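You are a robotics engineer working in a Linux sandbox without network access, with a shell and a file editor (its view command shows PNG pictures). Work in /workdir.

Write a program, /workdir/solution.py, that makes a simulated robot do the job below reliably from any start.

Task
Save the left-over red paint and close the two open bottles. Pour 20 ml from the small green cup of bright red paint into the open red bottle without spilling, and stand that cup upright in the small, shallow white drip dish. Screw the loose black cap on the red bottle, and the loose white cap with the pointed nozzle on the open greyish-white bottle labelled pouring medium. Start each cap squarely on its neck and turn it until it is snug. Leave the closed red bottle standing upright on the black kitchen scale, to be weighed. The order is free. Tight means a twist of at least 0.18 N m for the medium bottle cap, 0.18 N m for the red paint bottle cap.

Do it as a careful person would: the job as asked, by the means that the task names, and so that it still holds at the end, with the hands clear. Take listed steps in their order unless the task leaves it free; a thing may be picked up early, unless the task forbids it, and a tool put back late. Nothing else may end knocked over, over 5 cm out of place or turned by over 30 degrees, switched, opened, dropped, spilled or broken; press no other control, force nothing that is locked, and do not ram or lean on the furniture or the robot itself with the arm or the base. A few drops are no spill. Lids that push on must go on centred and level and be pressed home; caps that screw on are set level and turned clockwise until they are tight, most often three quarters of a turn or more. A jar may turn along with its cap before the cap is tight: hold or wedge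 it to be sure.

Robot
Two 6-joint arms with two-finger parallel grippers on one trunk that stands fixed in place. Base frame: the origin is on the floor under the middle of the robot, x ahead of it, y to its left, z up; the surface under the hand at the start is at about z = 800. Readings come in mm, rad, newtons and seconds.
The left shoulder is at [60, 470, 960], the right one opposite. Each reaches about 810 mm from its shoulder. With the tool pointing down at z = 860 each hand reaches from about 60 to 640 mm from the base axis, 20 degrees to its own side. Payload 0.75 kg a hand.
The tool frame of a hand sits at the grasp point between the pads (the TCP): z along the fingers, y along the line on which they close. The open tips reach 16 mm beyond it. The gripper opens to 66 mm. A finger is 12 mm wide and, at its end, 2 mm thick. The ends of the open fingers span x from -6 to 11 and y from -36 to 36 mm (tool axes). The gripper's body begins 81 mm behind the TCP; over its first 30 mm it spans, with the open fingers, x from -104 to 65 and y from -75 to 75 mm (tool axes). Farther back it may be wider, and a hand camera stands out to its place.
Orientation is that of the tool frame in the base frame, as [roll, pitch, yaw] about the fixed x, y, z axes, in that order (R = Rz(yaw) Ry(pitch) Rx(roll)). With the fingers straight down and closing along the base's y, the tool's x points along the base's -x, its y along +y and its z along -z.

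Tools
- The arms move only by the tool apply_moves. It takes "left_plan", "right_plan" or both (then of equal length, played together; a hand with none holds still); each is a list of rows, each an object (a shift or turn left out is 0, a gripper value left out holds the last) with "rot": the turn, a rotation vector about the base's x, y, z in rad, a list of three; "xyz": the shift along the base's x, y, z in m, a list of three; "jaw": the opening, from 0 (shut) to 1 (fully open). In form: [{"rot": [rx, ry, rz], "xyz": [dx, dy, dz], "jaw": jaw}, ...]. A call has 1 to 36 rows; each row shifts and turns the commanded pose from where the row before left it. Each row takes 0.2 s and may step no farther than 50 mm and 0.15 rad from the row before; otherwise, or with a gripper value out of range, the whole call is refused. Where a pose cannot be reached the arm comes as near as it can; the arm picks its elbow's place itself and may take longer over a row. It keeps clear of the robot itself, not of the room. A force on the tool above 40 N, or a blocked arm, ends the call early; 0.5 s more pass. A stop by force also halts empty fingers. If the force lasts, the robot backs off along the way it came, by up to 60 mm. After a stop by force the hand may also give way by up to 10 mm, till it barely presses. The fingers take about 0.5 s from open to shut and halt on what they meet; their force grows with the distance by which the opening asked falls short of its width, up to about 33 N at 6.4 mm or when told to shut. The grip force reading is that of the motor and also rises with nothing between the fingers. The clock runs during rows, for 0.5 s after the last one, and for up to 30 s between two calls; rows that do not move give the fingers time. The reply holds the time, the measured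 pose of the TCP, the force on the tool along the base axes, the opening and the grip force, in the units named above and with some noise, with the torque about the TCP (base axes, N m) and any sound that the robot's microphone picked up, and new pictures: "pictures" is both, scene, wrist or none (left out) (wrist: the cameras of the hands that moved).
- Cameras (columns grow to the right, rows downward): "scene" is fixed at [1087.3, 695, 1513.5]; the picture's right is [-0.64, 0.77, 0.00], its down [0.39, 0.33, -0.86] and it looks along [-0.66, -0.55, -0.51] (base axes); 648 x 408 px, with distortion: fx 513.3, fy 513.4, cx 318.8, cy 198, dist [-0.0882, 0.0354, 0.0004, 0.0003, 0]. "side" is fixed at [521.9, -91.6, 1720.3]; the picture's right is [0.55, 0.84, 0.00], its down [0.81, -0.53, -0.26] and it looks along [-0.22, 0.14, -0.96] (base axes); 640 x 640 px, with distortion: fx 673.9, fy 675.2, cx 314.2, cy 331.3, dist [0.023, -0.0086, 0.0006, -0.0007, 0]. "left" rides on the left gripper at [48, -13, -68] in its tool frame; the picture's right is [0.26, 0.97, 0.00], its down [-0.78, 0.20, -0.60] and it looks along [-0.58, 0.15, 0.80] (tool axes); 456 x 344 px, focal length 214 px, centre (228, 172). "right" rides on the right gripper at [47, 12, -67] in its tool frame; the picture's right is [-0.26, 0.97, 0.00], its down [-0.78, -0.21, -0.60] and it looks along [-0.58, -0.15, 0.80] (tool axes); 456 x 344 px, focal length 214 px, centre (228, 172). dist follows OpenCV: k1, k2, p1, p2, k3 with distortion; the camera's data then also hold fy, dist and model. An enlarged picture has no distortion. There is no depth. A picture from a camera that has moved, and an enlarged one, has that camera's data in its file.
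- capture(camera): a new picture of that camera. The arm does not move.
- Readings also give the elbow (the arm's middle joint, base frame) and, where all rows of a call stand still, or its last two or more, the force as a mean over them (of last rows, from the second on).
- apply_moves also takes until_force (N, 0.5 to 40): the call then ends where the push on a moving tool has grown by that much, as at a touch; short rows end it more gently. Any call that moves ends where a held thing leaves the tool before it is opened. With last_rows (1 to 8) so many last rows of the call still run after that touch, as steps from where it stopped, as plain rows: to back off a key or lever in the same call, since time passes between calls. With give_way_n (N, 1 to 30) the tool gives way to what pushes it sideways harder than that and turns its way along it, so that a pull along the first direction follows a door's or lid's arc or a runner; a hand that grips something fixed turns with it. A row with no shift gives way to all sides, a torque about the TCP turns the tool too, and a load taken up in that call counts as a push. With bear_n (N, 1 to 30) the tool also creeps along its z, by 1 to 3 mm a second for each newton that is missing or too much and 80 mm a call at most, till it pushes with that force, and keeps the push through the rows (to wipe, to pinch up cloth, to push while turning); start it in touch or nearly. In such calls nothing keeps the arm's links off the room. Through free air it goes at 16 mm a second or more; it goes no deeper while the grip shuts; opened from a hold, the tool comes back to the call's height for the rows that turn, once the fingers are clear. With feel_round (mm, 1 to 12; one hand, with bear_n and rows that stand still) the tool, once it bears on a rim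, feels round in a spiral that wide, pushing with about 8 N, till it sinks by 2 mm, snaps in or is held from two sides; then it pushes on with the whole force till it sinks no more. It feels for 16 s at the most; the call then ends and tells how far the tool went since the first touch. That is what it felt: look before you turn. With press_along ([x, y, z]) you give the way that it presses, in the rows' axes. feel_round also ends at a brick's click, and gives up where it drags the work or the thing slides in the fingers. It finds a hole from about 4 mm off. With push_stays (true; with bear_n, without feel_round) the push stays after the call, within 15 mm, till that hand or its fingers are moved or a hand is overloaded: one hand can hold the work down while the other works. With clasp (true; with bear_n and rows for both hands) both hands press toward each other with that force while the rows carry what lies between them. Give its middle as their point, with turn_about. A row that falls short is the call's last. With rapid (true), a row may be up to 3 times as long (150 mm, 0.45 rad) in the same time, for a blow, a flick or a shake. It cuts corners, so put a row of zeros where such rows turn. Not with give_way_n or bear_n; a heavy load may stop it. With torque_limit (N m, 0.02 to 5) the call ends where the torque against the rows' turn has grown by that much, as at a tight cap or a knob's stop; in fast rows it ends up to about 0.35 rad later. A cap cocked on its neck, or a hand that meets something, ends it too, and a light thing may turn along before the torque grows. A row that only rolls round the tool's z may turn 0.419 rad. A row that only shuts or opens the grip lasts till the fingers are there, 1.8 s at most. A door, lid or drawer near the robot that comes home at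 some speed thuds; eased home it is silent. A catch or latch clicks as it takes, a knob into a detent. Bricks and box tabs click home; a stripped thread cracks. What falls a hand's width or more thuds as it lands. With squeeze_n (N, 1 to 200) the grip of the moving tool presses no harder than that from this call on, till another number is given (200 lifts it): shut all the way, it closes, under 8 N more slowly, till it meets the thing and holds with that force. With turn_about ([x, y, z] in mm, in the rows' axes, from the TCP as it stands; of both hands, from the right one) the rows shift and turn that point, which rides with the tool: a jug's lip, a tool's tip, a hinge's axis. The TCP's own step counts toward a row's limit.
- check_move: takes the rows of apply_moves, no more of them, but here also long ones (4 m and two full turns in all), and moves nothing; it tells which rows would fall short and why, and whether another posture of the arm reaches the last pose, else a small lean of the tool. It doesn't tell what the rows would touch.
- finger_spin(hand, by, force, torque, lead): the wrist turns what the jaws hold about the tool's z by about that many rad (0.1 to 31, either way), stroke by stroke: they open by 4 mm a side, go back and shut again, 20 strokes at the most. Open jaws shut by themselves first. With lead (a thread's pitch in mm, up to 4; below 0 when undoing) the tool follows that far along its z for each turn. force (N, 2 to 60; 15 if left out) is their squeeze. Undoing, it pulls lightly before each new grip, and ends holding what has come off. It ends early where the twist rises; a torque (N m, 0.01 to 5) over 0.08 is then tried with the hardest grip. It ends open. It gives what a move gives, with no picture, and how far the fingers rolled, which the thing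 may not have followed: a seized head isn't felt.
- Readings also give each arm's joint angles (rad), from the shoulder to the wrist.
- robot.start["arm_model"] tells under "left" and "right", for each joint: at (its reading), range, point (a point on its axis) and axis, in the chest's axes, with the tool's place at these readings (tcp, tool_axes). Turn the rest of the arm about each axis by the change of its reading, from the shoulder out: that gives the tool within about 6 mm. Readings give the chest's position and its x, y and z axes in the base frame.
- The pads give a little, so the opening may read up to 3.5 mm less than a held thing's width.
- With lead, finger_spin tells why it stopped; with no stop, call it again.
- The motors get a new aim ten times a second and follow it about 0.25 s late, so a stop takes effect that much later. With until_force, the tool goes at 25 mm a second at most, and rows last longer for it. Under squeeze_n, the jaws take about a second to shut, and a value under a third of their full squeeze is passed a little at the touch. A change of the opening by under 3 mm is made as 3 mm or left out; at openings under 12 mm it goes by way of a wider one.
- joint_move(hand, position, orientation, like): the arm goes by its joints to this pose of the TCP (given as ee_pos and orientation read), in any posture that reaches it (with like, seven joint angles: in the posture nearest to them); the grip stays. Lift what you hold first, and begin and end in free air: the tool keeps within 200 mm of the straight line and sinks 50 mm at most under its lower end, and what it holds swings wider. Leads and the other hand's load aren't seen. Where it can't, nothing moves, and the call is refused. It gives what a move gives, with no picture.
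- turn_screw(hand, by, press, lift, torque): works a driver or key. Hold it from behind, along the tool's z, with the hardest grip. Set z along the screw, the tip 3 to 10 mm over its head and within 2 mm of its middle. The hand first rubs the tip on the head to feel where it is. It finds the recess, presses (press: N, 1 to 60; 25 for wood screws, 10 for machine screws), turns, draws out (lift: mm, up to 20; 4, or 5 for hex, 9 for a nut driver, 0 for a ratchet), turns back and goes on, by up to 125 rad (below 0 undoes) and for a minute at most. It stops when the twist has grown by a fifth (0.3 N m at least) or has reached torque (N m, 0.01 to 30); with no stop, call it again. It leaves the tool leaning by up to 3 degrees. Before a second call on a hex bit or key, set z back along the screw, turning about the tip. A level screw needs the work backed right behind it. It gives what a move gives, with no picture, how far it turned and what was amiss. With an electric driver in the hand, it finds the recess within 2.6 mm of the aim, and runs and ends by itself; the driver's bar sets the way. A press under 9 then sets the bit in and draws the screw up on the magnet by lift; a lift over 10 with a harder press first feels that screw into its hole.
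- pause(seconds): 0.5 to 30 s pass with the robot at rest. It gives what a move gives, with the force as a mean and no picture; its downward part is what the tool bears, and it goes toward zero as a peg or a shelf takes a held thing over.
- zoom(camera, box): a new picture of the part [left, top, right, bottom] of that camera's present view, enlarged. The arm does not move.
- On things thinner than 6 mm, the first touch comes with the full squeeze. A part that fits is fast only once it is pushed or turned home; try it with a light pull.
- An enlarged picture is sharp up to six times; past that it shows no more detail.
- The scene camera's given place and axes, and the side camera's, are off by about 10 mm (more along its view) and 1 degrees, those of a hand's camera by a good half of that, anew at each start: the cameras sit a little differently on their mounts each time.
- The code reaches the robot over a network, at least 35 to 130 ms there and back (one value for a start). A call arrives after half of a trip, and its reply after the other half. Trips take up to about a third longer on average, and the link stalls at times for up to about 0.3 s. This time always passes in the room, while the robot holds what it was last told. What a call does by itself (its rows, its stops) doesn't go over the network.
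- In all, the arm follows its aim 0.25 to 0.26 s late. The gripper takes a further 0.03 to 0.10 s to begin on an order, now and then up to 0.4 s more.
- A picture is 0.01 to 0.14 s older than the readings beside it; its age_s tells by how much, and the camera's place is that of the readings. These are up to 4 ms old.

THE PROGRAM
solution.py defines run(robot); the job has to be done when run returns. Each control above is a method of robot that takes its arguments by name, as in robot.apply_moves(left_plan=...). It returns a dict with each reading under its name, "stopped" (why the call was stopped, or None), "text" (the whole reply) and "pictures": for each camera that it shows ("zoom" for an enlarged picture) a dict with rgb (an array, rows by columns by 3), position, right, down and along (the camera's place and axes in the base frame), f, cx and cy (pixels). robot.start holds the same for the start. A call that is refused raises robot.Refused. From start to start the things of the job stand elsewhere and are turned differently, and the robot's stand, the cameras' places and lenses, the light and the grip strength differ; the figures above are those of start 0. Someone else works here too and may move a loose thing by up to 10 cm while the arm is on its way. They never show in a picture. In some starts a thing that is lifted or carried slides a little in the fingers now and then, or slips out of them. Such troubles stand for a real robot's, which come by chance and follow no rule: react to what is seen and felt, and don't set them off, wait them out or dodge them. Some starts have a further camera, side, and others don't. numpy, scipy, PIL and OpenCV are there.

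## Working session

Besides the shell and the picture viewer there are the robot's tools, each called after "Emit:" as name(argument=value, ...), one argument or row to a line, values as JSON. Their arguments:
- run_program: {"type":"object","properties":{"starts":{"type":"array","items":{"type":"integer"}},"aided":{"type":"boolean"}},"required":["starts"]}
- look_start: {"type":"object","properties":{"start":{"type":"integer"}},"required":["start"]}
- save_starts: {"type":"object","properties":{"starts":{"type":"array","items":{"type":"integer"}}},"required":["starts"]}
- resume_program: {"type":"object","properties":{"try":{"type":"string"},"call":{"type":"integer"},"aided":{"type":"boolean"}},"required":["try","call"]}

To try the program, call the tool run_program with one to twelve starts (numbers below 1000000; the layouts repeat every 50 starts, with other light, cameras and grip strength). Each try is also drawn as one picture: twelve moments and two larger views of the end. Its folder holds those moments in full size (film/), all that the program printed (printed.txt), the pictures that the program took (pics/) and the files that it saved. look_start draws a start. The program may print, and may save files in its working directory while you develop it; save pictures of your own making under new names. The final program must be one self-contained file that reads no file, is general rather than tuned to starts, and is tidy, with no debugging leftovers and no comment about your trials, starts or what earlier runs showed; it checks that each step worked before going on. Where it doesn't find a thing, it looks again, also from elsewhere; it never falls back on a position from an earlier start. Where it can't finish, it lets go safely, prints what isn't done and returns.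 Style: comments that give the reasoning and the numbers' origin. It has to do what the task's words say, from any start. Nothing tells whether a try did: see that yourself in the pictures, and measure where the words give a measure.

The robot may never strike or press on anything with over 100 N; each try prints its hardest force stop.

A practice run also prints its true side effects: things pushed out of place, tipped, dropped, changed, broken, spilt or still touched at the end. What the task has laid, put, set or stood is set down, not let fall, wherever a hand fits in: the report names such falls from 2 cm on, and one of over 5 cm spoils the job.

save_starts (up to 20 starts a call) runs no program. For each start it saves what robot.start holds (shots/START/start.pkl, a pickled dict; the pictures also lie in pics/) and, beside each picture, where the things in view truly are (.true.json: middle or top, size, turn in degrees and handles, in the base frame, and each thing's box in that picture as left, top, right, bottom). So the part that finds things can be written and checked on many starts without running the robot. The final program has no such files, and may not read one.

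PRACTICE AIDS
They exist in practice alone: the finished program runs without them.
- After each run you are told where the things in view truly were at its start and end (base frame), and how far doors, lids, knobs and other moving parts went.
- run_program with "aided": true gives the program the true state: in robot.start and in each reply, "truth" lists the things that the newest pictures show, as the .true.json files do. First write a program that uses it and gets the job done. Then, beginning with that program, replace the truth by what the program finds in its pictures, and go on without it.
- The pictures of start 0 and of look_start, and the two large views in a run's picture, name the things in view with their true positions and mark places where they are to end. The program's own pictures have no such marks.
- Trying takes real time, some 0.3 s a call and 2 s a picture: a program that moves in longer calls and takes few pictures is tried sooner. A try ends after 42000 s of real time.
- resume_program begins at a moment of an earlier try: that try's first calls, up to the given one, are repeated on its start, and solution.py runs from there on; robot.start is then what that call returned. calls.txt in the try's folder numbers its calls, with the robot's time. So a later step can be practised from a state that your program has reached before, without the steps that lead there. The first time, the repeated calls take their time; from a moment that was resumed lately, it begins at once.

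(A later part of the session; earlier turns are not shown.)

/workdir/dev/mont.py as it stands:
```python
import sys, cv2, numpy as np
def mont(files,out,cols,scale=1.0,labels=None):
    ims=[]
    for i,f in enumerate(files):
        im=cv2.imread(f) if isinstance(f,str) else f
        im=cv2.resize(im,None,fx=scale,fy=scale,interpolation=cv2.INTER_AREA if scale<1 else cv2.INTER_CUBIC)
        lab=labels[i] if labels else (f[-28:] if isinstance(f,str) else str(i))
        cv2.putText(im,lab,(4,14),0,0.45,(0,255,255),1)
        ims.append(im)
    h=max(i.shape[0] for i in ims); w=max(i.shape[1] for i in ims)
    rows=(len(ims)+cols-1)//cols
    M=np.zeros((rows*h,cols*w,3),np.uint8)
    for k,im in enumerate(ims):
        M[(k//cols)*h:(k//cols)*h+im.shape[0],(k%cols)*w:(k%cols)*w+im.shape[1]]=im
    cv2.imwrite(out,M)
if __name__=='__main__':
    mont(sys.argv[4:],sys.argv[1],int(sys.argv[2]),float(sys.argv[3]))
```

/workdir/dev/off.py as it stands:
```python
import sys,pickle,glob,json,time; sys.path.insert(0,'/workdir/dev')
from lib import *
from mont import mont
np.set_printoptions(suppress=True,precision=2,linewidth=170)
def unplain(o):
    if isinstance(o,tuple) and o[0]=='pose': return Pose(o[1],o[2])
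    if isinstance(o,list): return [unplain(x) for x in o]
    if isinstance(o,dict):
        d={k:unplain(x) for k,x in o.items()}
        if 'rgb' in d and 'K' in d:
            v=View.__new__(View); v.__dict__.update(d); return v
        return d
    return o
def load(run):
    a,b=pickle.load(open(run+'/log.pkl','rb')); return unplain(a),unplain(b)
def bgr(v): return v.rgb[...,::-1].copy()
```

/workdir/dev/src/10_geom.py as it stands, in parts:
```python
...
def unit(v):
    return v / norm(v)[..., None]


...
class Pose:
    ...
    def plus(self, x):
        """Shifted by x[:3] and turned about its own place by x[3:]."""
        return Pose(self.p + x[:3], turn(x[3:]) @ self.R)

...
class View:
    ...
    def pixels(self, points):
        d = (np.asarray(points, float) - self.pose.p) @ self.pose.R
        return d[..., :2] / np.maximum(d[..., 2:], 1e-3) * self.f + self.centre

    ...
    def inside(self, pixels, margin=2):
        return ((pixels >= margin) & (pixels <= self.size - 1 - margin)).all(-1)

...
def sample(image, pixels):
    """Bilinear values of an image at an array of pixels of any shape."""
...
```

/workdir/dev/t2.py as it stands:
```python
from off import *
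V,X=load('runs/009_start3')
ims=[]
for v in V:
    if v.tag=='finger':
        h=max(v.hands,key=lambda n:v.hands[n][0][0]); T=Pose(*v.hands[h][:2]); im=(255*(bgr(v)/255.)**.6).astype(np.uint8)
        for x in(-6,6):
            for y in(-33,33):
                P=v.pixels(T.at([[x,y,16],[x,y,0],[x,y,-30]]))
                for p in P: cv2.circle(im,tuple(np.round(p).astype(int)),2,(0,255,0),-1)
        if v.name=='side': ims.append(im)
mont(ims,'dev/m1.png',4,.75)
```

View /workdir/dev/m1.png

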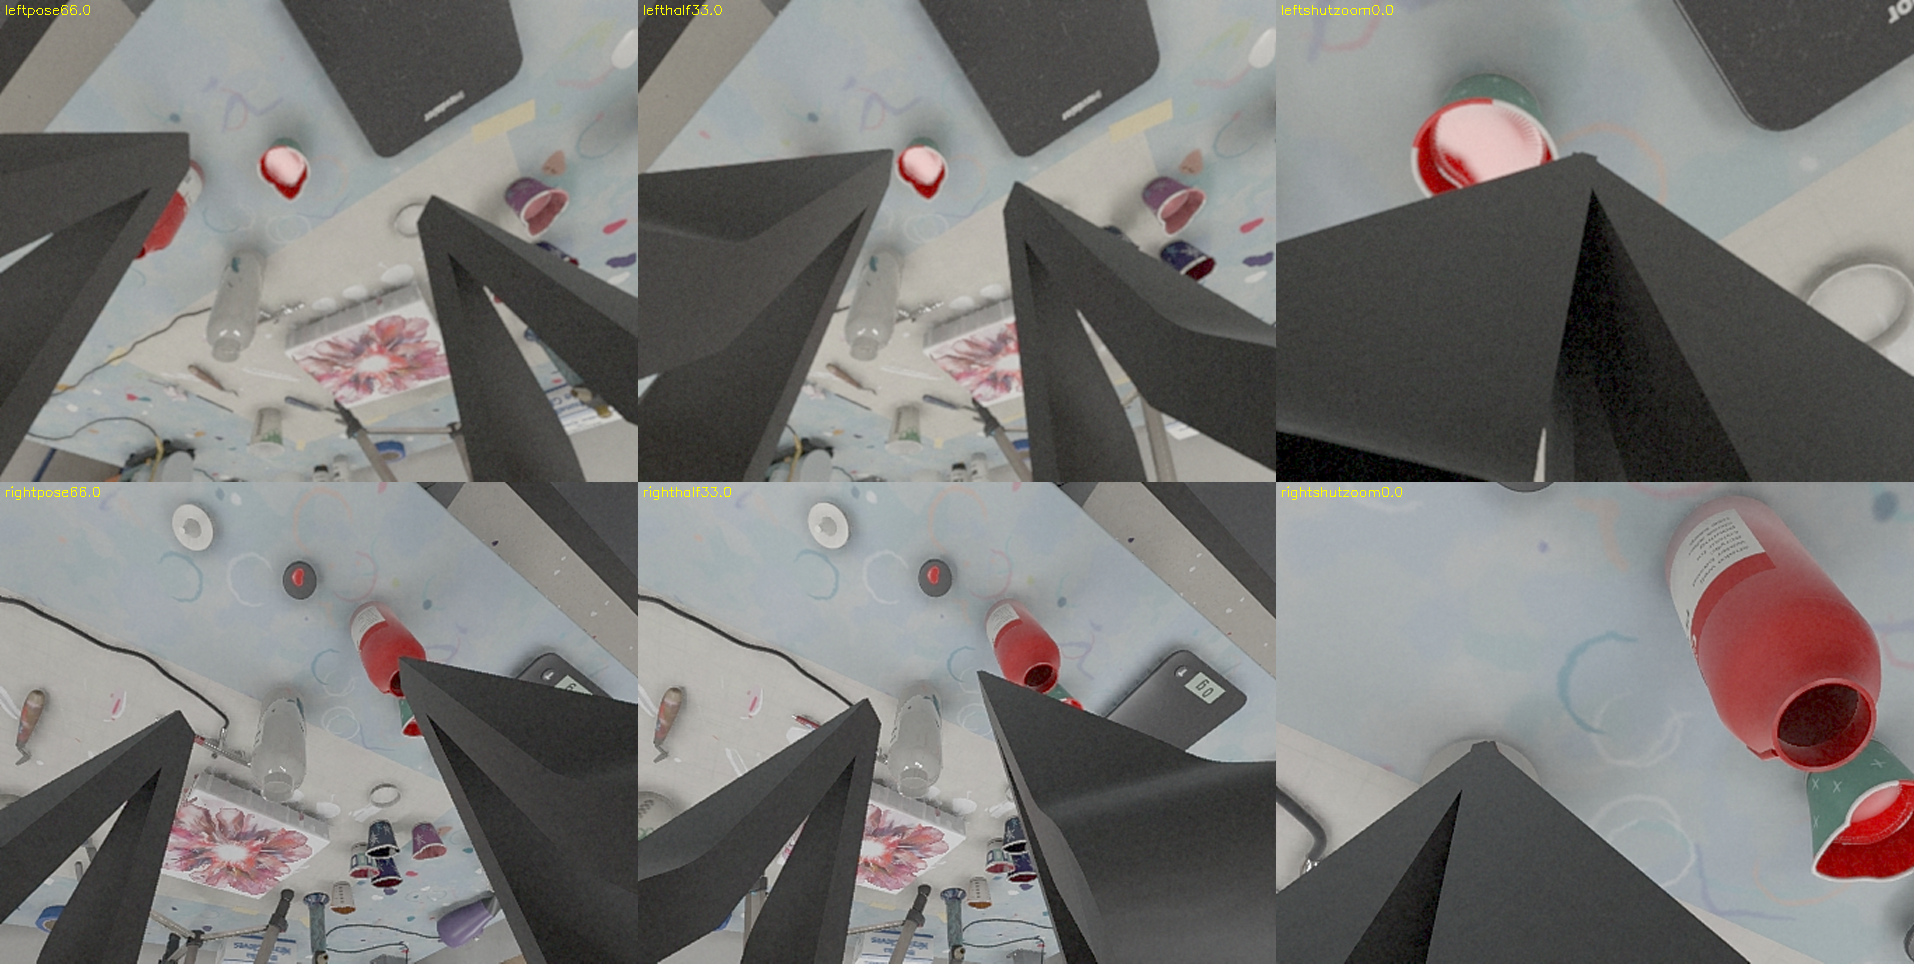

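```bash
cd /workdir; python3 dev/t2.py
```

```text
(no output)
```

View /workdir/dev/m1.png

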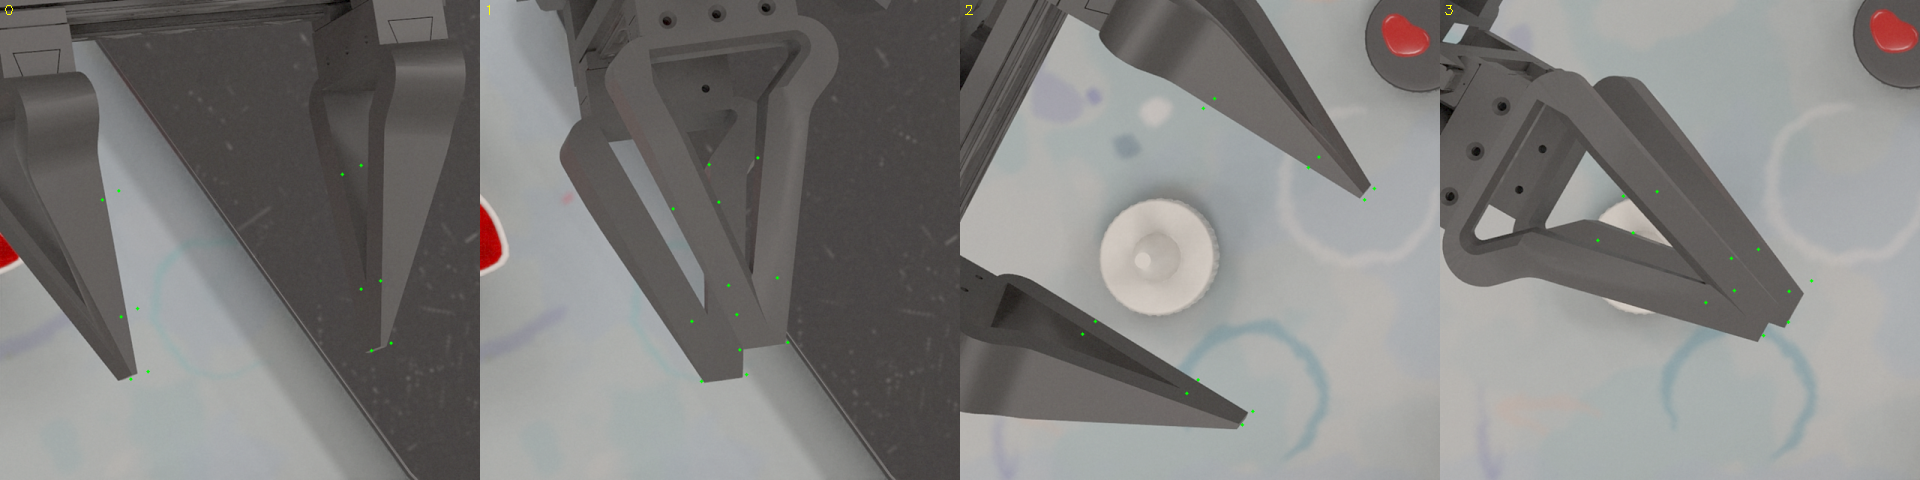

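```bash
cd /workdir; cat > dev/fing.py <<'E'
from off import *
from scipy.ndimage import map_coordinates
def pts(par,gap,n=14):
    out=[]
    for k,(x0,y0,a,b) in enumerate(par.reshape(2,4)):
        for s in(-1,1):
            t=np.linspace(3,(36,24)[k],n)
            out.append(np.stack([x0+a*t,s*(gap/2+y0+b*t),16-t],-1))
    return np.array(out)
def normals(v,P):
    uv=v.pixels(P); t=unit(uv[:,-1]-uv[:,0]); n=np.stack([-t[:,1],t[:,0]],-1)
    return uv,n*np.array([-1,1,1,-1])[:,None]
par=np.array([-5.5,0.5,-0.36,0.09,6,2,0.22,0.4])
sets=[]
for run in ('runs/009_start3','runs/009_start9'):
    V,X=load(run)
    for h in ('left','right'):
        vs=[v for v in V if v.tag=='own' and v.name==h][:3]
        for v in vs: v.gap=v.hands[h][2]; v.g=cv2.GaussianBlur(v.rgb.astype(np.float32).mean(2),None,0.7)
        seat=X[h]['mount'].plus(X[h]['x'][10:]); good=not(run.endswith('9') and h=='left')
        sets.append(dict(vs=vs,seat=seat,x=np.zeros(6),sp=np.repeat([0.7 if good else 8,0.006],3)))
        v=vs[0]; v.pose=seat; P=pts(par,66); uv,n=normals(v,P)
        gx,gy=[cv2.Sobel(cv2.GaussianBlur(np.log(v.g+20),None,2),cv2.CV_32F,*k) for k in((1,0),(0,1))]
        S=np.stack(np.meshgrid(*[np.arange(-10,10.1,.5)]*3),-1).reshape(-1,3)
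        U=v.pixels(P[None,:,::2]-S[:,None,None]); sc=(np.clip(sample(gx,U)*n[:,None,0]+sample(gy,U)*n[:,None,1],-1,1)).sum((1,2))
        sets[-1]['x'][:3]=S[sc.argmax()]; print(S[sc.argmax()],[v.gap for v in vs])
x=np.r_[par,np.concatenate([s['x'] for s in sets])]
for it in range(5):
    for i,s in enumerate(sets):
        for v in s['vs']:
            v.pose=s['seat'].plus(x[8+6*i:14+6*i]); uv,n=normals(v,pts(x[:8],v.gap)); t=np.arange(-7,7.01,.1); Q=uv[:,:,None]+t[:,None]*n[:,None,None]
            gr=np.gradient(map_coordinates(v.g,[Q[...,1],Q[...,0]],order=3,mode='nearest'),axis=-1)*10; k=gr.argmax(-1)
            v.obs=uv+t[k][...,None]*n[:,None]; v.w=(gr.max(-1)>8)&v.inside(uv)
    def res(x):
        out=[]
        for i,s in enumerate(sets):
            out.append(x[8+6*i:14+6*i]/s['sp'])
            for v in s['vs']:
                v.pose=s['seat'].plus(x[8+6*i:14+6*i]); uv,n=normals(v,pts(x[:8],v.gap)); e=((uv-v.obs)*n[:,None]).sum(-1)*v.w
                out.append((e/np.sqrt(1+(e/.7)**2)**.5).ravel()/.7)
        return np.concatenate(out)
    r=least_squares(res,x,x_scale='jac'); x=r.x
    print(np.array2string(x[:8],precision=3),np.sqrt(np.mean(r.fun**2)))
print(x[8:].reshape(-1,6)*[1,1,1,57,57,57]); print(np.sqrt(np.diag(np.linalg.inv(r.jac.T@r.jac)))[:8])
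E
python3 dev/fing.py
```

```text
[-3.   0.5  3. ] [66.0, 50.1, 33.0]
[-3.   0.   2.5] [66.0, 50.1, 33.0]
[-5.5 -0.5  3. ] [66.0, 49.9, 32.9]
[-3.  -0.5  3.5] [66.0, 49.9, 32.9]
[-1.54   0.014 -0.361  0.099  8.078  2.471  0.207  0.419] 0.6586828487465503
[-1.627  0.054 -0.355  0.097  8.06   2.458  0.201  0.433] 0.7507491034470593
[-1.606  0.053 -0.356  0.097  8.045  2.465  0.199  0.437] 0.7566338779582146
[-1.625  0.064 -0.355  0.097  8.05   2.422  0.198  0.441] 0.7625207990403552
[-1.599  0.054 -0.357  0.097  8.044  2.467  0.199  0.438] 0.7612076685852245
[[ 0.02  0.48  0.36 -0.1   0.1   0.13]
 [ 0.15  0.72 -0.69 -0.12 -0.18  0.85]
 [-2.96  0.18  0.7   0.28  0.11 -0.01]
 [-0.15  0.01  0.33 -0.    0.01  0.3 ]]
[0.56 0.14 0.01 0.01 0.51 0.51 0.01 0.03]
```

```bash
cd /workdir; ls; ls dev dev/src runs; cat dev/build.sh; wc -l dev/src/*.py; cat dev/src/00_head.py dev/src/10_geom.py
```

```text
__pycache__
dev
pics
runs
shots
solution.py
start0
dev:
an1.py
an2.py
base0.py
build.sh
dbg.py
e1.py
fing.py
lib.py
loc0.py
loc1.py
m1.png
m2.png
mont.py
off.py
src
survey.py
t.py
t2.py

dev/src:
00_head.py
10_geom.py
20_table.py
30_arm.py
40_link.py

runs:
005_start21
006_start21
007_start21
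008_start21
008_start3
009_start3
009_start9
#!/bin/bash
# build.sh [extra files]: library (+ extras) -> solution.py
cd /workdir; cat dev/src/*.py > dev/lib.py; cat dev/lib.py "$@" > solution.py; python3 -m py_compile solution.py
   13 dev/src/00_head.py
  123 dev/src/10_geom.py
  131 dev/src/20_table.py
  231 dev/src/30_arm.py
  126 dev/src/40_link.py
  624 total
import cv2
import numpy as np
from scipy.optimize import least_squares
from scipy.spatial.transform import Rotation

TABLE_Z = 800.0
UP = np.array([0.0, 0.0, 1.0])


class Trouble(Exception):
    """A step did not work; the text says how that showed."""


# ---------------------------------------------------------------- geometry

def turn(rotvec):
    return cv2.Rodrigues(np.asarray(rotvec, float))[0]


def rotvec(matrix):
    return Rotation.from_matrix(matrix).as_rotvec()


def rot_y(a):
    c, s = np.cos(a), np.sin(a)
    return np.array([[c, 0, s], [0, 1, 0], [-s, 0, c]])


def rot_z(a):
    c, s = np.cos(a), np.sin(a)
    return np.array([[c, -s, 0], [s, c, 0], [0, 0, 1]])


def norm(v):
    return np.linalg.norm(v, axis=-1)


def unit(v):
    return v / norm(v)[..., None]


def wrap(a):
    return (a + np.pi) % (2 * np.pi) - np.pi


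def bearing(v):
    return np.arctan2(v[1], v[0])


def heading(a):
    return np.array([np.cos(a), np.sin(a), 0.0])


def jacobian(f, x, step=1e-5):
    """f(x) and its derivatives, which lie along the last axis."""
    y = f(x)
    return y, np.stack([(f(x + d) - y) / step for d in np.eye(len(x)) * step], -1)


class Pose:
    """A place p (mm) and axes R (as columns)."""

    def __init__(self, p, R=np.eye(3)):
        self.p, self.R = np.array(p, float), np.array(R, float)

    def __mul__(self, other):
        return Pose(self.at(other.p), self.R @ other.R)

    def at(self, local):
        return np.asarray(local, float) @ self.R.T + self.p

    def inverse(self):
        return Pose(-self.R.T @ self.p, self.R.T)

    def shifted(self, d):
        return Pose(self.p + d, self.R)

    def plus(self, x):
        """Shifted by x[:3] and turned about its own place by x[3:]."""
        return Pose(self.p + x[:3], turn(x[3:]) @ self.R)

    def minus(self, other):
        return np.r_[self.p - other.p, rotvec(self.R @ other.R.T)]

    def turned_about(self, point, rotation):
        return Pose(point + rotation @ (self.p - point), rotation @ self.R)

    @property
    def axis(self):
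        return self.R[:, 2]


class View:
    """A picture, freed of distortion, and the pose of its camera."""

    def __init__(self, picture):
        u, _, vt = np.linalg.svd(np.transpose([picture[k] for k in ("right", "down", "along")]))
        self.pose = Pose(picture["position"], u @ vt)
        # The given centre counts from the picture's corner, arrays from the first pixel's middle.
        self.f, self.centre = picture["f"], np.array([picture["cx"], picture["cy"]]) - 0.5
        self.K = np.array([[self.f, 0, self.centre[0]], [0, self.f, self.centre[1]], [0, 0, 1]])
        self.rgb = np.ascontiguousarray(picture["rgb"])
        if picture.get("dist") is not None:
            lens = self.K.copy()
            lens[1, 1] = picture.get("fy", self.f)
            self.rgb = cv2.undistort(self.rgb, lens, np.array(picture["dist"], float), None, self.K)
        self.size = np.array(self.rgb.shape[1::-1])

    def pixels(self, points):
        d = (np.asarray(points, float) - self.pose.p) @ self.pose.R
        return d[..., :2] / np.maximum(d[..., 2:], 1e-3) * self.f + self.centre

    def rays(self, pixels):
        flat = (np.asarray(pixels, float) - self.centre) / self.f
        return np.concatenate([flat, np.ones_like(flat[..., :1])], -1) @ self.pose.R.T

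    def on_level(self, pixels, z):
        rays = self.rays(pixels)
        return self.pose.p + rays * (z - self.pose.p[2]) / rays[..., 2:]

    def inside(self, pixels, margin=2):
        return ((pixels >= margin) & (pixels <= self.size - 1 - margin)).all(-1)

    def level_to_pixels(self, corner, step):
        """Homography from a level grid (columns along y, rows along x) to the picture."""
        return self.K @ self.pose.R.T @ np.transpose([[0, step, 0], [step, 0, 0], corner - self.pose.p])


def sample(image, pixels):
    """Bilinear values of an image at an array of pixels of any shape."""
    flat = pixels.reshape(-1, 2).astype(np.float32)
    rows = np.resize(flat, (len(flat) // 1024 + 1, 1024, 2))
    values = cv2.remap(image, rows, None, cv2.INTER_LINEAR, borderMode=cv2.BORDER_REPLICATE)
    return values.reshape((-1,) + image.shape[2:])[:len(flat)].reshape(pixels.shape[:-1] + image.shape[2:])
```

```bash
cd /workdir; cat dev/src/20_table.py dev/src/30_arm.py
```

```text
# ---------------------------------------------------------------- the table top as a map

class TableMap:
    """The paint marks on the table, seen from above. Any picture that shows some of them can be
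    matched to it, which gives that camera's true pose to about half a millimetre."""

    CORNER = np.array([150.0, -620.0, TABLE_Z])  # the map covers all that the hands can reach
    SIZE = np.array([720, 1240])

    def __init__(self, views):
        self.source = views[0].pose
        self.layers = {step: (np.zeros((*self.SIZE // step, 3), np.float32),
                              np.zeros(self.SIZE // step, np.float32)) for step in (1, 2)}
        for view in views:
            self.add(view)

    def add(self, view):
        """Fills what the map still lacks from a picture whose pose is right."""
        for step, (marks, known) in self.layers.items():
            new, valid = self.flatten(view, step)
            gap = valid > known
            marks[gap], known[gap] = new[gap], 1

    def flatten(self, view, step):
        """The picture laid on the table, as local contrast in brightness and two hues; logarithms
        make that the same for any exposure, colour cast and soft shadow."""
        rgb = view.rgb.astype(np.float32)
        grey = rgb.mean(2)
        rays = view.rays(np.stack(np.meshgrid(*map(np.arange, view.size)), -1))
        steep = -rays[..., 2] / norm(rays)
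        grain = (view.pose.p[2] - TABLE_Z) / view.f / np.maximum(steep, 0.01) ** 2  # mm a pixel
        # The table is pale: dark or strongly coloured pixels are the robot and the things on it.
        good = (grey > 0.45 * np.percentile(grey, 85)) & (rgb.min(2) > 0.5 * rgb.max(2))
        good = cv2.erode((good & (steep > 0.35) & (grain < 5)).astype(np.uint8), np.ones((5, 5)), borderValue=0)
        warp = view.level_to_pixels(self.CORNER, step)
        size, flags = tuple(self.SIZE[::-1] // step), cv2.INTER_LINEAR | cv2.WARP_INVERSE_MAP
        valid = cv2.warpPerspective(good * 255, warp, size, flags=flags) > 250
        valid &= np.add.outer(warp[2, 1] * np.arange(size[1]), warp[2, 0] * np.arange(size[0])) + warp[2, 2] > 0
        marks = np.zeros((*valid.shape, 3), np.float32)
        if valid.any():
            rgb = cv2.GaussianBlur(rgb, None, max(0.3, 0.5 * step / np.median(grain[good > 0])))
            x, y, w, h = cv2.boundingRect(valid.astype(np.uint8))
            part = np.s_[y:y + h, x:x + w]
            log = np.log(cv2.warpPerspective(rgb, warp, size, flags=flags)[part] + 8)
            ok = valid[part].astype(np.float32)
            tones = np.stack([0.7 * log.mean(2), log[..., 0] - log[..., 1], log[..., 2] - log[..., 1]], -1)

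            def blurred(mm):
                weight = np.maximum(cv2.GaussianBlur(ok, None, mm / step), 1e-3)
                return cv2.GaussianBlur(tones * ok[..., None], None, mm / step) / weight[..., None]

            # The marks are 2 to 10 mm wide and differ by some 3 % from what lies around them.
            marks[part] = np.tanh((blurred(1 + step / 2) - blurred(4 + 2 * step)) / 0.03) * ok[..., None]
        return marks, valid.astype(np.float32)

    def match(self, view, step, half, reach):
        """Patches of the picture, where they lie in the map, and how sharply each is fixed."""
        marks, valid = self.flatten(view, step)
        chart, known = self.layers[step]
        h, r = half // step, reach // step
        usable = (cv2.blur(valid, (2 * h + 1,) * 2) > 0.6) & (cv2.blur(known, (2 * h + 1,) * 2) > 0.3)
        seen, found, sharpness = [], [], []
        for i, j in np.argwhere(usable[h + r:-h - r:h, h + r:-h - r:h]) * h + h + r:
            score = cv2.matchTemplate(chart[i - h - r:i + h + r + 1, j - h - r:j + h + r + 1],
                                      marks[i - h:i + h + 1, j - h:j + h + 1], cv2.TM_CCORR_NORMED)
            a, b = np.unravel_index(score.argmax(), score.shape)
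            if score[a, b] < 0.3 or min(a, b) == 0 or max(a, b) == 2 * r:
                continue
            w = score[a - 1:a + 2, b - 1:b + 2].astype(float)
            mixed = (w[0, 2] + w[2, 0] - w[0, 0] - w[2, 2]) / 4
            curve = np.array([[2 * w[1, 1] - w[0, 1] - w[2, 1], mixed], [mixed, 2 * w[1, 1] - w[1, 0] - w[1, 2]]])
            values, vectors = np.linalg.eigh(curve)
            if values[0] <= 0:
                continue
            fraction = np.linalg.solve(curve, np.array([w[2, 1] - w[0, 1], w[1, 2] - w[1, 0]]) / 2)
            seen.append(self.CORNER + step * np.array([i, j, 0]))
            found.append(seen[-1] + step * np.r_[np.clip(fraction, -1, 1) + [a - r, b - r], 0])
            # A patch on a straight line is fixed across the line only; the peak's shape tells.
            sharpness.append((vectors * np.sqrt(60 * values / (1.02 - w[1, 1]))).T / step)
        return np.array(seen), np.array(found), np.array(sharpness)

    @staticmethod
    def slide(pose, points):
        """How points of the table move there, as a function of a change of their camera's pose."""
        rays = (points - pose.p) @ pose.R

        def moved(x):
            camera = pose.plus(x)
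            turned = rays @ camera.R.T
            return (camera.p + turned * (TABLE_Z - camera.p[2]) / turned[:, 2:] - points)[:, :2]
        return jacobian(moved, np.zeros(6))[1]

    def locate(self, view, doubt):
        """Corrects view.pose, which may be off by about doubt (mm, rad). Returns the normal matrix
        of the fit and how it depends on the pose of the map's own camera, or None."""
        guess, prior = view.pose, np.diag(1 / np.repeat(doubt, 3))
        stages = [(2, 24, 56), (2, 24, 14)] if doubt[0] > 4 else [(2, 24, 10)]
        for step, half, reach in stages + [(1, 18, 4)]:
            seen, found, sharpness = self.match(view, step, half, reach)
            if len(seen) < 15:
                view.pose = guess
                return None
            J, miss, off = self.slide(view.pose, seen), (found - seen)[:, :2], view.pose.minus(guess)
            x = self.consensus(J, miss, prior, off) if step == 2 else np.zeros(6)
            for _ in range(10):
                left = miss - J @ x
                if step == 1:
                    left = np.einsum("nij,nj->ni", sharpness, left)
                weight = sharpness / (1 + (norm(left) / 2) ** 2)[:, None, None]
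                A = (weight @ J).reshape(-1, 6)
                b = np.einsum("nij,nj->ni", weight, miss).ravel()
                x = np.linalg.solve(A.T @ A + prior ** 2, A.T @ b - prior ** 2 @ off)
            view.pose = view.pose.plus(x)
        view.support = (norm(left) < 2).sum()
        if view.support < max(25, 0.3 * len(seen)):
            view.pose = guess
            return None
        return A.T @ A, A.T @ (weight @ self.slide(self.source, found)).reshape(-1, 6)

    @staticmethod
    def consensus(J, miss, prior, off):
        """The change of pose that most matches agree on, tried from triples of them."""
        def solved(k):
            A = J[k].reshape(-1, 6)
            return np.linalg.solve(A.T @ A + prior ** 2, A.T @ miss[k].ravel() - prior ** 2 @ off)

        def votes(x):
            return np.exp(-norm(miss - J @ x) ** 2 / 18).sum() - 0.2 * norm(prior @ (off + x)) ** 2
        return max(map(solved, np.random.default_rng(0).integers(len(J), size=(300, 3))), key=votes)


# ---------------------------------------------------------------- the arms

class Kinematics:
    """Waist, shoulder, elbow, forearm roll, wrist pitch and wrist roll, with the lengths and
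    ranges that the robot reports (its third joint is a dummy)."""

    def __init__(self, start, name):
        model = start["arm_model"][name]
        points = np.array(model["point"]) + start["chest position"]
        self.side = 1 if name == "left" else -1
        self.shoulder = points[1]
        upper = points[3] - points[1]
        self.upper, self.fore = norm(upper), norm(points[5] - points[3])
        self.hand = norm(np.add(model["tcp"], start["chest position"]) - points[5])
        self.crook = np.arccos(upper[2] / self.upper) - model["at"][1]  # the upper arm is L-shaped
        self.low, self.high = np.delete(model["range"], 2, axis=0).T

    def links(self, q):
        """The elbow, the wrist and the tool's pose."""
        waist = rot_z(-self.side * q[0])
        elbow = self.shoulder + waist @ rot_y(q[1] + self.crook)[:, 2] * self.upper
        fore = waist @ rot_y(q[1] + q[2])
        wrist = elbow + fore[:, 2] * self.fore
        R = fore @ rot_z(-self.side * q[3]) @ rot_y(q[4]) @ rot_z(-self.side * q[5])
        return elbow, wrist, Pose(wrist + R[:, 2] * self.hand, R)

    def forward(self, q):
        return self.links(q)[2]

    def jacobian(self, q):
        here = self.forward(q)
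        return jacobian(lambda x: self.forward(x).minus(here), q)[1]

    def inverse(self, pose, like=None, slack=0.0):
        """Joint angles for the pose, elbow up and nearest to like, or None. The wrist keeps slack
        (mm) of its reach in hand, and the joints 0.1 rad of their ranges for their offsets."""
        w = pose.p - pose.axis * self.hand - self.shoulder
        if not 150 < norm(w) < self.upper + self.fore - 1 - slack:
            return None
        bend = np.arccos((w @ w - self.upper ** 2 - self.fore ** 2) / (2 * self.upper * self.fore))
        lean = np.arctan2(norm(w[:2]), w[2]) - np.arctan2(self.fore * np.sin(bend),
                                                          self.upper + self.fore * np.cos(bend))
        M = (rot_z(bearing(w)) @ rot_y(lean + bend)).T @ pose.R
        like = np.zeros(6) if like is None else like
        options = [np.array([-self.side * bearing(w), lean - self.crook, bend + self.crook,
                             -self.side * np.arctan2(k * M[1, 2], k * M[0, 2]),
                             k * np.arccos(np.clip(M[2, 2], -1, 1)),
                             -self.side * np.arctan2(k * M[2, 1], -k * M[2, 0])]) for k in (1, -1)]
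        q = min(options, key=lambda q: abs(q[3] - like[3]))
        return q if (q > self.low + 0.1).all() and (q < self.high - 0.1).all() else None


class Calibration:
    """Where a hand and its camera truly are, given the motors' readings. The unknowns are an offset
    for each joint, a sag with the lever of the weight for four of them, and the camera's seat."""

    # Spreads of the unknowns: the wrist's joints carry most of the stated 2 to 6 degrees, the
    # camera's seat is off by some 5 mm and half a degree.
    SPREAD = np.r_[0.015, 0.015, 0.02, 0.05, 0.04, 0.05, [0.01] * 4, [5.0] * 3, [0.007] * 3]
    # What such a model leaves unexplained in one picture's pose (mm, rad).
    SLACK = np.repeat([0.5, 0.002], 3)

    def __init__(self, kinematics, mount):
        self.kin, self.mount = kinematics, mount
        self.x = np.zeros(16)
        self.sightings = []  # (joint readings, located camera pose, weight matrix)
        self.fingers = None  # (camera's seat as the fingers show it, weight matrix)

    def error(self, q, x=None):
        x = self.x if x is None else x
        upper, fore = np.sin(q[1] + self.kin.crook), np.sin(q[1] + q[2])
        ahead = (rot_y(q[1] + q[2]) @ rot_z(q[3]) @ rot_y(q[4]))[:, 2]
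        pitch = fore * np.cos(q[3]) * np.cos(q[4]) + np.cos(q[1] + q[2]) * np.sin(q[4])
        levers = [upper + 0.6 * fore + 0.1 * ahead[0], fore + 0.2 * ahead[0],
                  -fore * np.sin(q[3]) * np.sin(q[4]), pitch]
        return x[:6] + np.r_[0, x[6:10] * levers, 0]

    def seat(self, x=None):
        return self.mount.plus((self.x if x is None else x)[10:])

    def camera(self, q, x=None):
        return self.kin.forward(q + self.error(q, x)) * self.seat(x)

    def add(self, q, pose, normal):
        # Neighbouring patches overlap, so a fit is about three times less sure than it seems.
        spread = 9 * np.linalg.inv(normal + 1e-6 * np.eye(6)) + np.diag(self.SLACK ** 2)
        self.sightings.append((q, pose, np.linalg.cholesky(np.linalg.inv(spread)).T))

    def misfit(self, x, shifts=None):
        rows = [x / self.SPREAD]
        for k, (q, pose, weight) in enumerate(self.sightings):
            e = weight @ (self.camera(q, x).minus(pose) - (0 if shifts is None else shifts[k]))
            rows.append(e / (1 + e @ e / 25) ** 0.25)  # one bad fit must not bend the whole model
        if self.fingers:
            rows.append(self.fingers[1] @ self.seat(x).minus(self.fingers[0]))
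        return np.concatenate(rows)

    def refit(self):
        self.x = least_squares(self.misfit, self.x, x_scale=self.SPREAD, max_nfev=6).x


class Arm:
    """Moves one hand to true poses, through the calibration and against the joints' friction."""

    # Half the band (rad) within which a joint's command may move before the joint follows; measured
    # by stepping the joints to and fro.
    PLAY = np.array([0.002, 0.016, 0.007, 0.002, 0.0037, 0.0025])

    def __init__(self, link, name):
        start = link.robot.start
        self.link, self.name = link, name
        self.kin = Kinematics(start, name)
        self.cal = Calibration(self.kin, self.read_pose().inverse() * View(start["pictures"][name]).pose)
        self.lead = np.zeros(6)  # how far each joint's command is ahead of the joint

    def reading(self, what):
        return self.link.readings[f"{self.name}_{what}"]

    def read_pose(self):
        return Pose(self.reading("ee_pos"), Rotation.from_euler("xyz", self.reading("orientation")).as_matrix())

    def read_joints(self, pose=None):
        """The joint readings come in steps of 1.5 mrad; the tool's pose is finer and refines them."""
        q = np.delete(self.reading("joint angles"), 2)
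        weight = 1 / np.repeat([0.1, 0.0004], 3)
        J = self.kin.jacobian(q) * weight[:, None]
        miss = (pose or self.read_pose()).minus(self.kin.forward(q)) * weight
        return q + np.linalg.solve(J.T @ J + np.eye(6) / 0.002 ** 2, J.T @ miss)

    @property
    def joints(self):
        q = self.read_joints()
        return q + self.cal.error(q)

    @property
    def pose(self):
        return self.kin.forward(self.joints)

    @property
    def gap(self):
        return self.reading("finger_gap")

    def send(self, rows, **options):
        """Plays rows; returns why they were stopped, or None."""
        for k in range(0, len(rows), 36):
            stopped = self.link.call("apply_moves", **{f"{self.name}_plan": rows[k:k + 36]}, **options)["stopped"]
            if stopped:
                return stopped
        return None

    def follow(self, path, rest=1, **options):
        """Goes through true joint angles, one set a row. Each joint's command is put ahead by its
        play in the direction in which it is to move."""
        q = self.read_joints()
        command, rows, anchor = q + self.lead, [], q.copy()
        for goal in path:
            goal = goal - self.cal.error(goal - self.cal.error(q))
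            moving = abs(goal - anchor) > 0.0012
            self.lead = np.where(moving, np.sign(goal - anchor) * self.PLAY, self.lead)
            anchor = np.where(moving, goal, anchor)
            step = self.kin.forward(goal + self.lead).minus(self.kin.forward(command))
            parts = int(max(norm(step[:3]) / 49, norm(step[3:]) / 0.148)) + 1
            rows += [{"xyz": list(step[:3] / parts / 1000), "rot": list(step[3:] / parts)}] * parts
            command = goal + self.lead
        stopped = self.send(rows + [{"xyz": [0, 0, 0]}] * rest, **options)
        self.lead = np.clip(command - self.read_joints(), -self.PLAY, self.PLAY)
        if stopped and "until_force" not in options and "torque_limit" not in options:
            raise Trouble(f"the {self.name} arm was stopped: {stopped}")
        return stopped

    @staticmethod
    def eased(steps):
        """Fractions of a way that start and end gently and at no time exceed 1 / steps a row."""
        ramp = np.arange(1, 4) / 4
        speeds = np.r_[ramp, np.ones(max(0, int(np.ceil(steps)) - 3)), ramp[::-1]] if steps > 1 else np.ones(1)
        return np.cumsum(speeds) / speeds.sum()

    def straight(self, start, goal, speed, like):
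        """Joint angles along a straight line at speed (mm/s), or None if it leaves the arm's reach."""
        way, path = goal.minus(start), [like]
        for t in self.eased(max(norm(way[:3]), 250 * norm(way[3:])) / (0.2 * speed)):
            path.append(self.kin.inverse(start.plus(t * way), path[-1]))
            if path[-1] is None or abs(path[-1] - path[-2]).max() > 1:
                return None
        return path[1:]

    def line(self, goal, speed=120, **options):
        path = self.straight(self.pose, goal, speed, self.joints)
        if path is None:
            raise Trouble(f"the {self.name} arm can't reach {goal.p.round()}")
        return self.follow(path, **options)

    def swing(self, goal, speed=200):
        """Goes to joint angles along a straight line in joint space."""
        q = self.joints
        poses = [self.kin.forward(q + t * (goal - q)) for t in np.linspace(0, 1, 9)]
        steps = np.array([b.minus(a) for a, b in zip(poses, poses[1:])])
        length = 8 * max(norm(steps[:, :3]).max(), 290 * norm(steps[:, 3:]).max())
        self.follow([q + t * (goal - q) for t in self.eased(length / (0.2 * speed))])

    def settle(self, goal, within=0.7, point=(0, 0, 0), tries=6):
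        """Takes out what friction has left, for a point given in the tool's frame. The shoulder and
        elbow move in jerks of a millimetre or two, so the last bit is left to the light joints
        at the cost of a few tenths of a degree. Returns the distance that remains."""
        weight, offset = 1 / np.repeat([0.3, 0.005], 3), Pose(point)
        for attempt in range(tries + 1):
            q = self.joints
            here = self.kin.forward(q) * offset
            miss = (goal * offset).minus(here)
            if attempt == tries or norm(miss[:3]) < within and norm(miss[3:]) < 0.012 * max(1, within):
                return norm(miss[:3])
            J = jacobian(lambda x: (self.kin.forward(x) * offset).minus(here), q)[1] * weight[:, None]
            best = None
            for held, jerk in (([1, 2], 0), ([1], 3), ([], 8)):
                damping = np.full(6, 1 / 0.05)
                damping[held] = 1e6
                dq = np.linalg.solve(J.T @ J + np.diag(damping ** 2), J.T @ (miss * weight))
                cost = norm(J @ dq - miss * weight) ** 2 + jerk
                if best is None or cost < best[0]:
                    best = cost, dq
            self.follow([q + best[1]], rest=2)

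    def go(self, goal, speed=120, within=0.7, point=(0, 0, 0)):
        self.line(goal, speed)
        return self.settle(goal, within, point)

    def jaws(self, gap, squeeze=200):
        """Opens to gap (mm) or, at 0, shuts with a force of squeeze (N)."""
        self.send([{"jaw": gap / 66}] + [{"xyz": [0, 0, 0]}] * 3, squeeze_n=squeeze)
```

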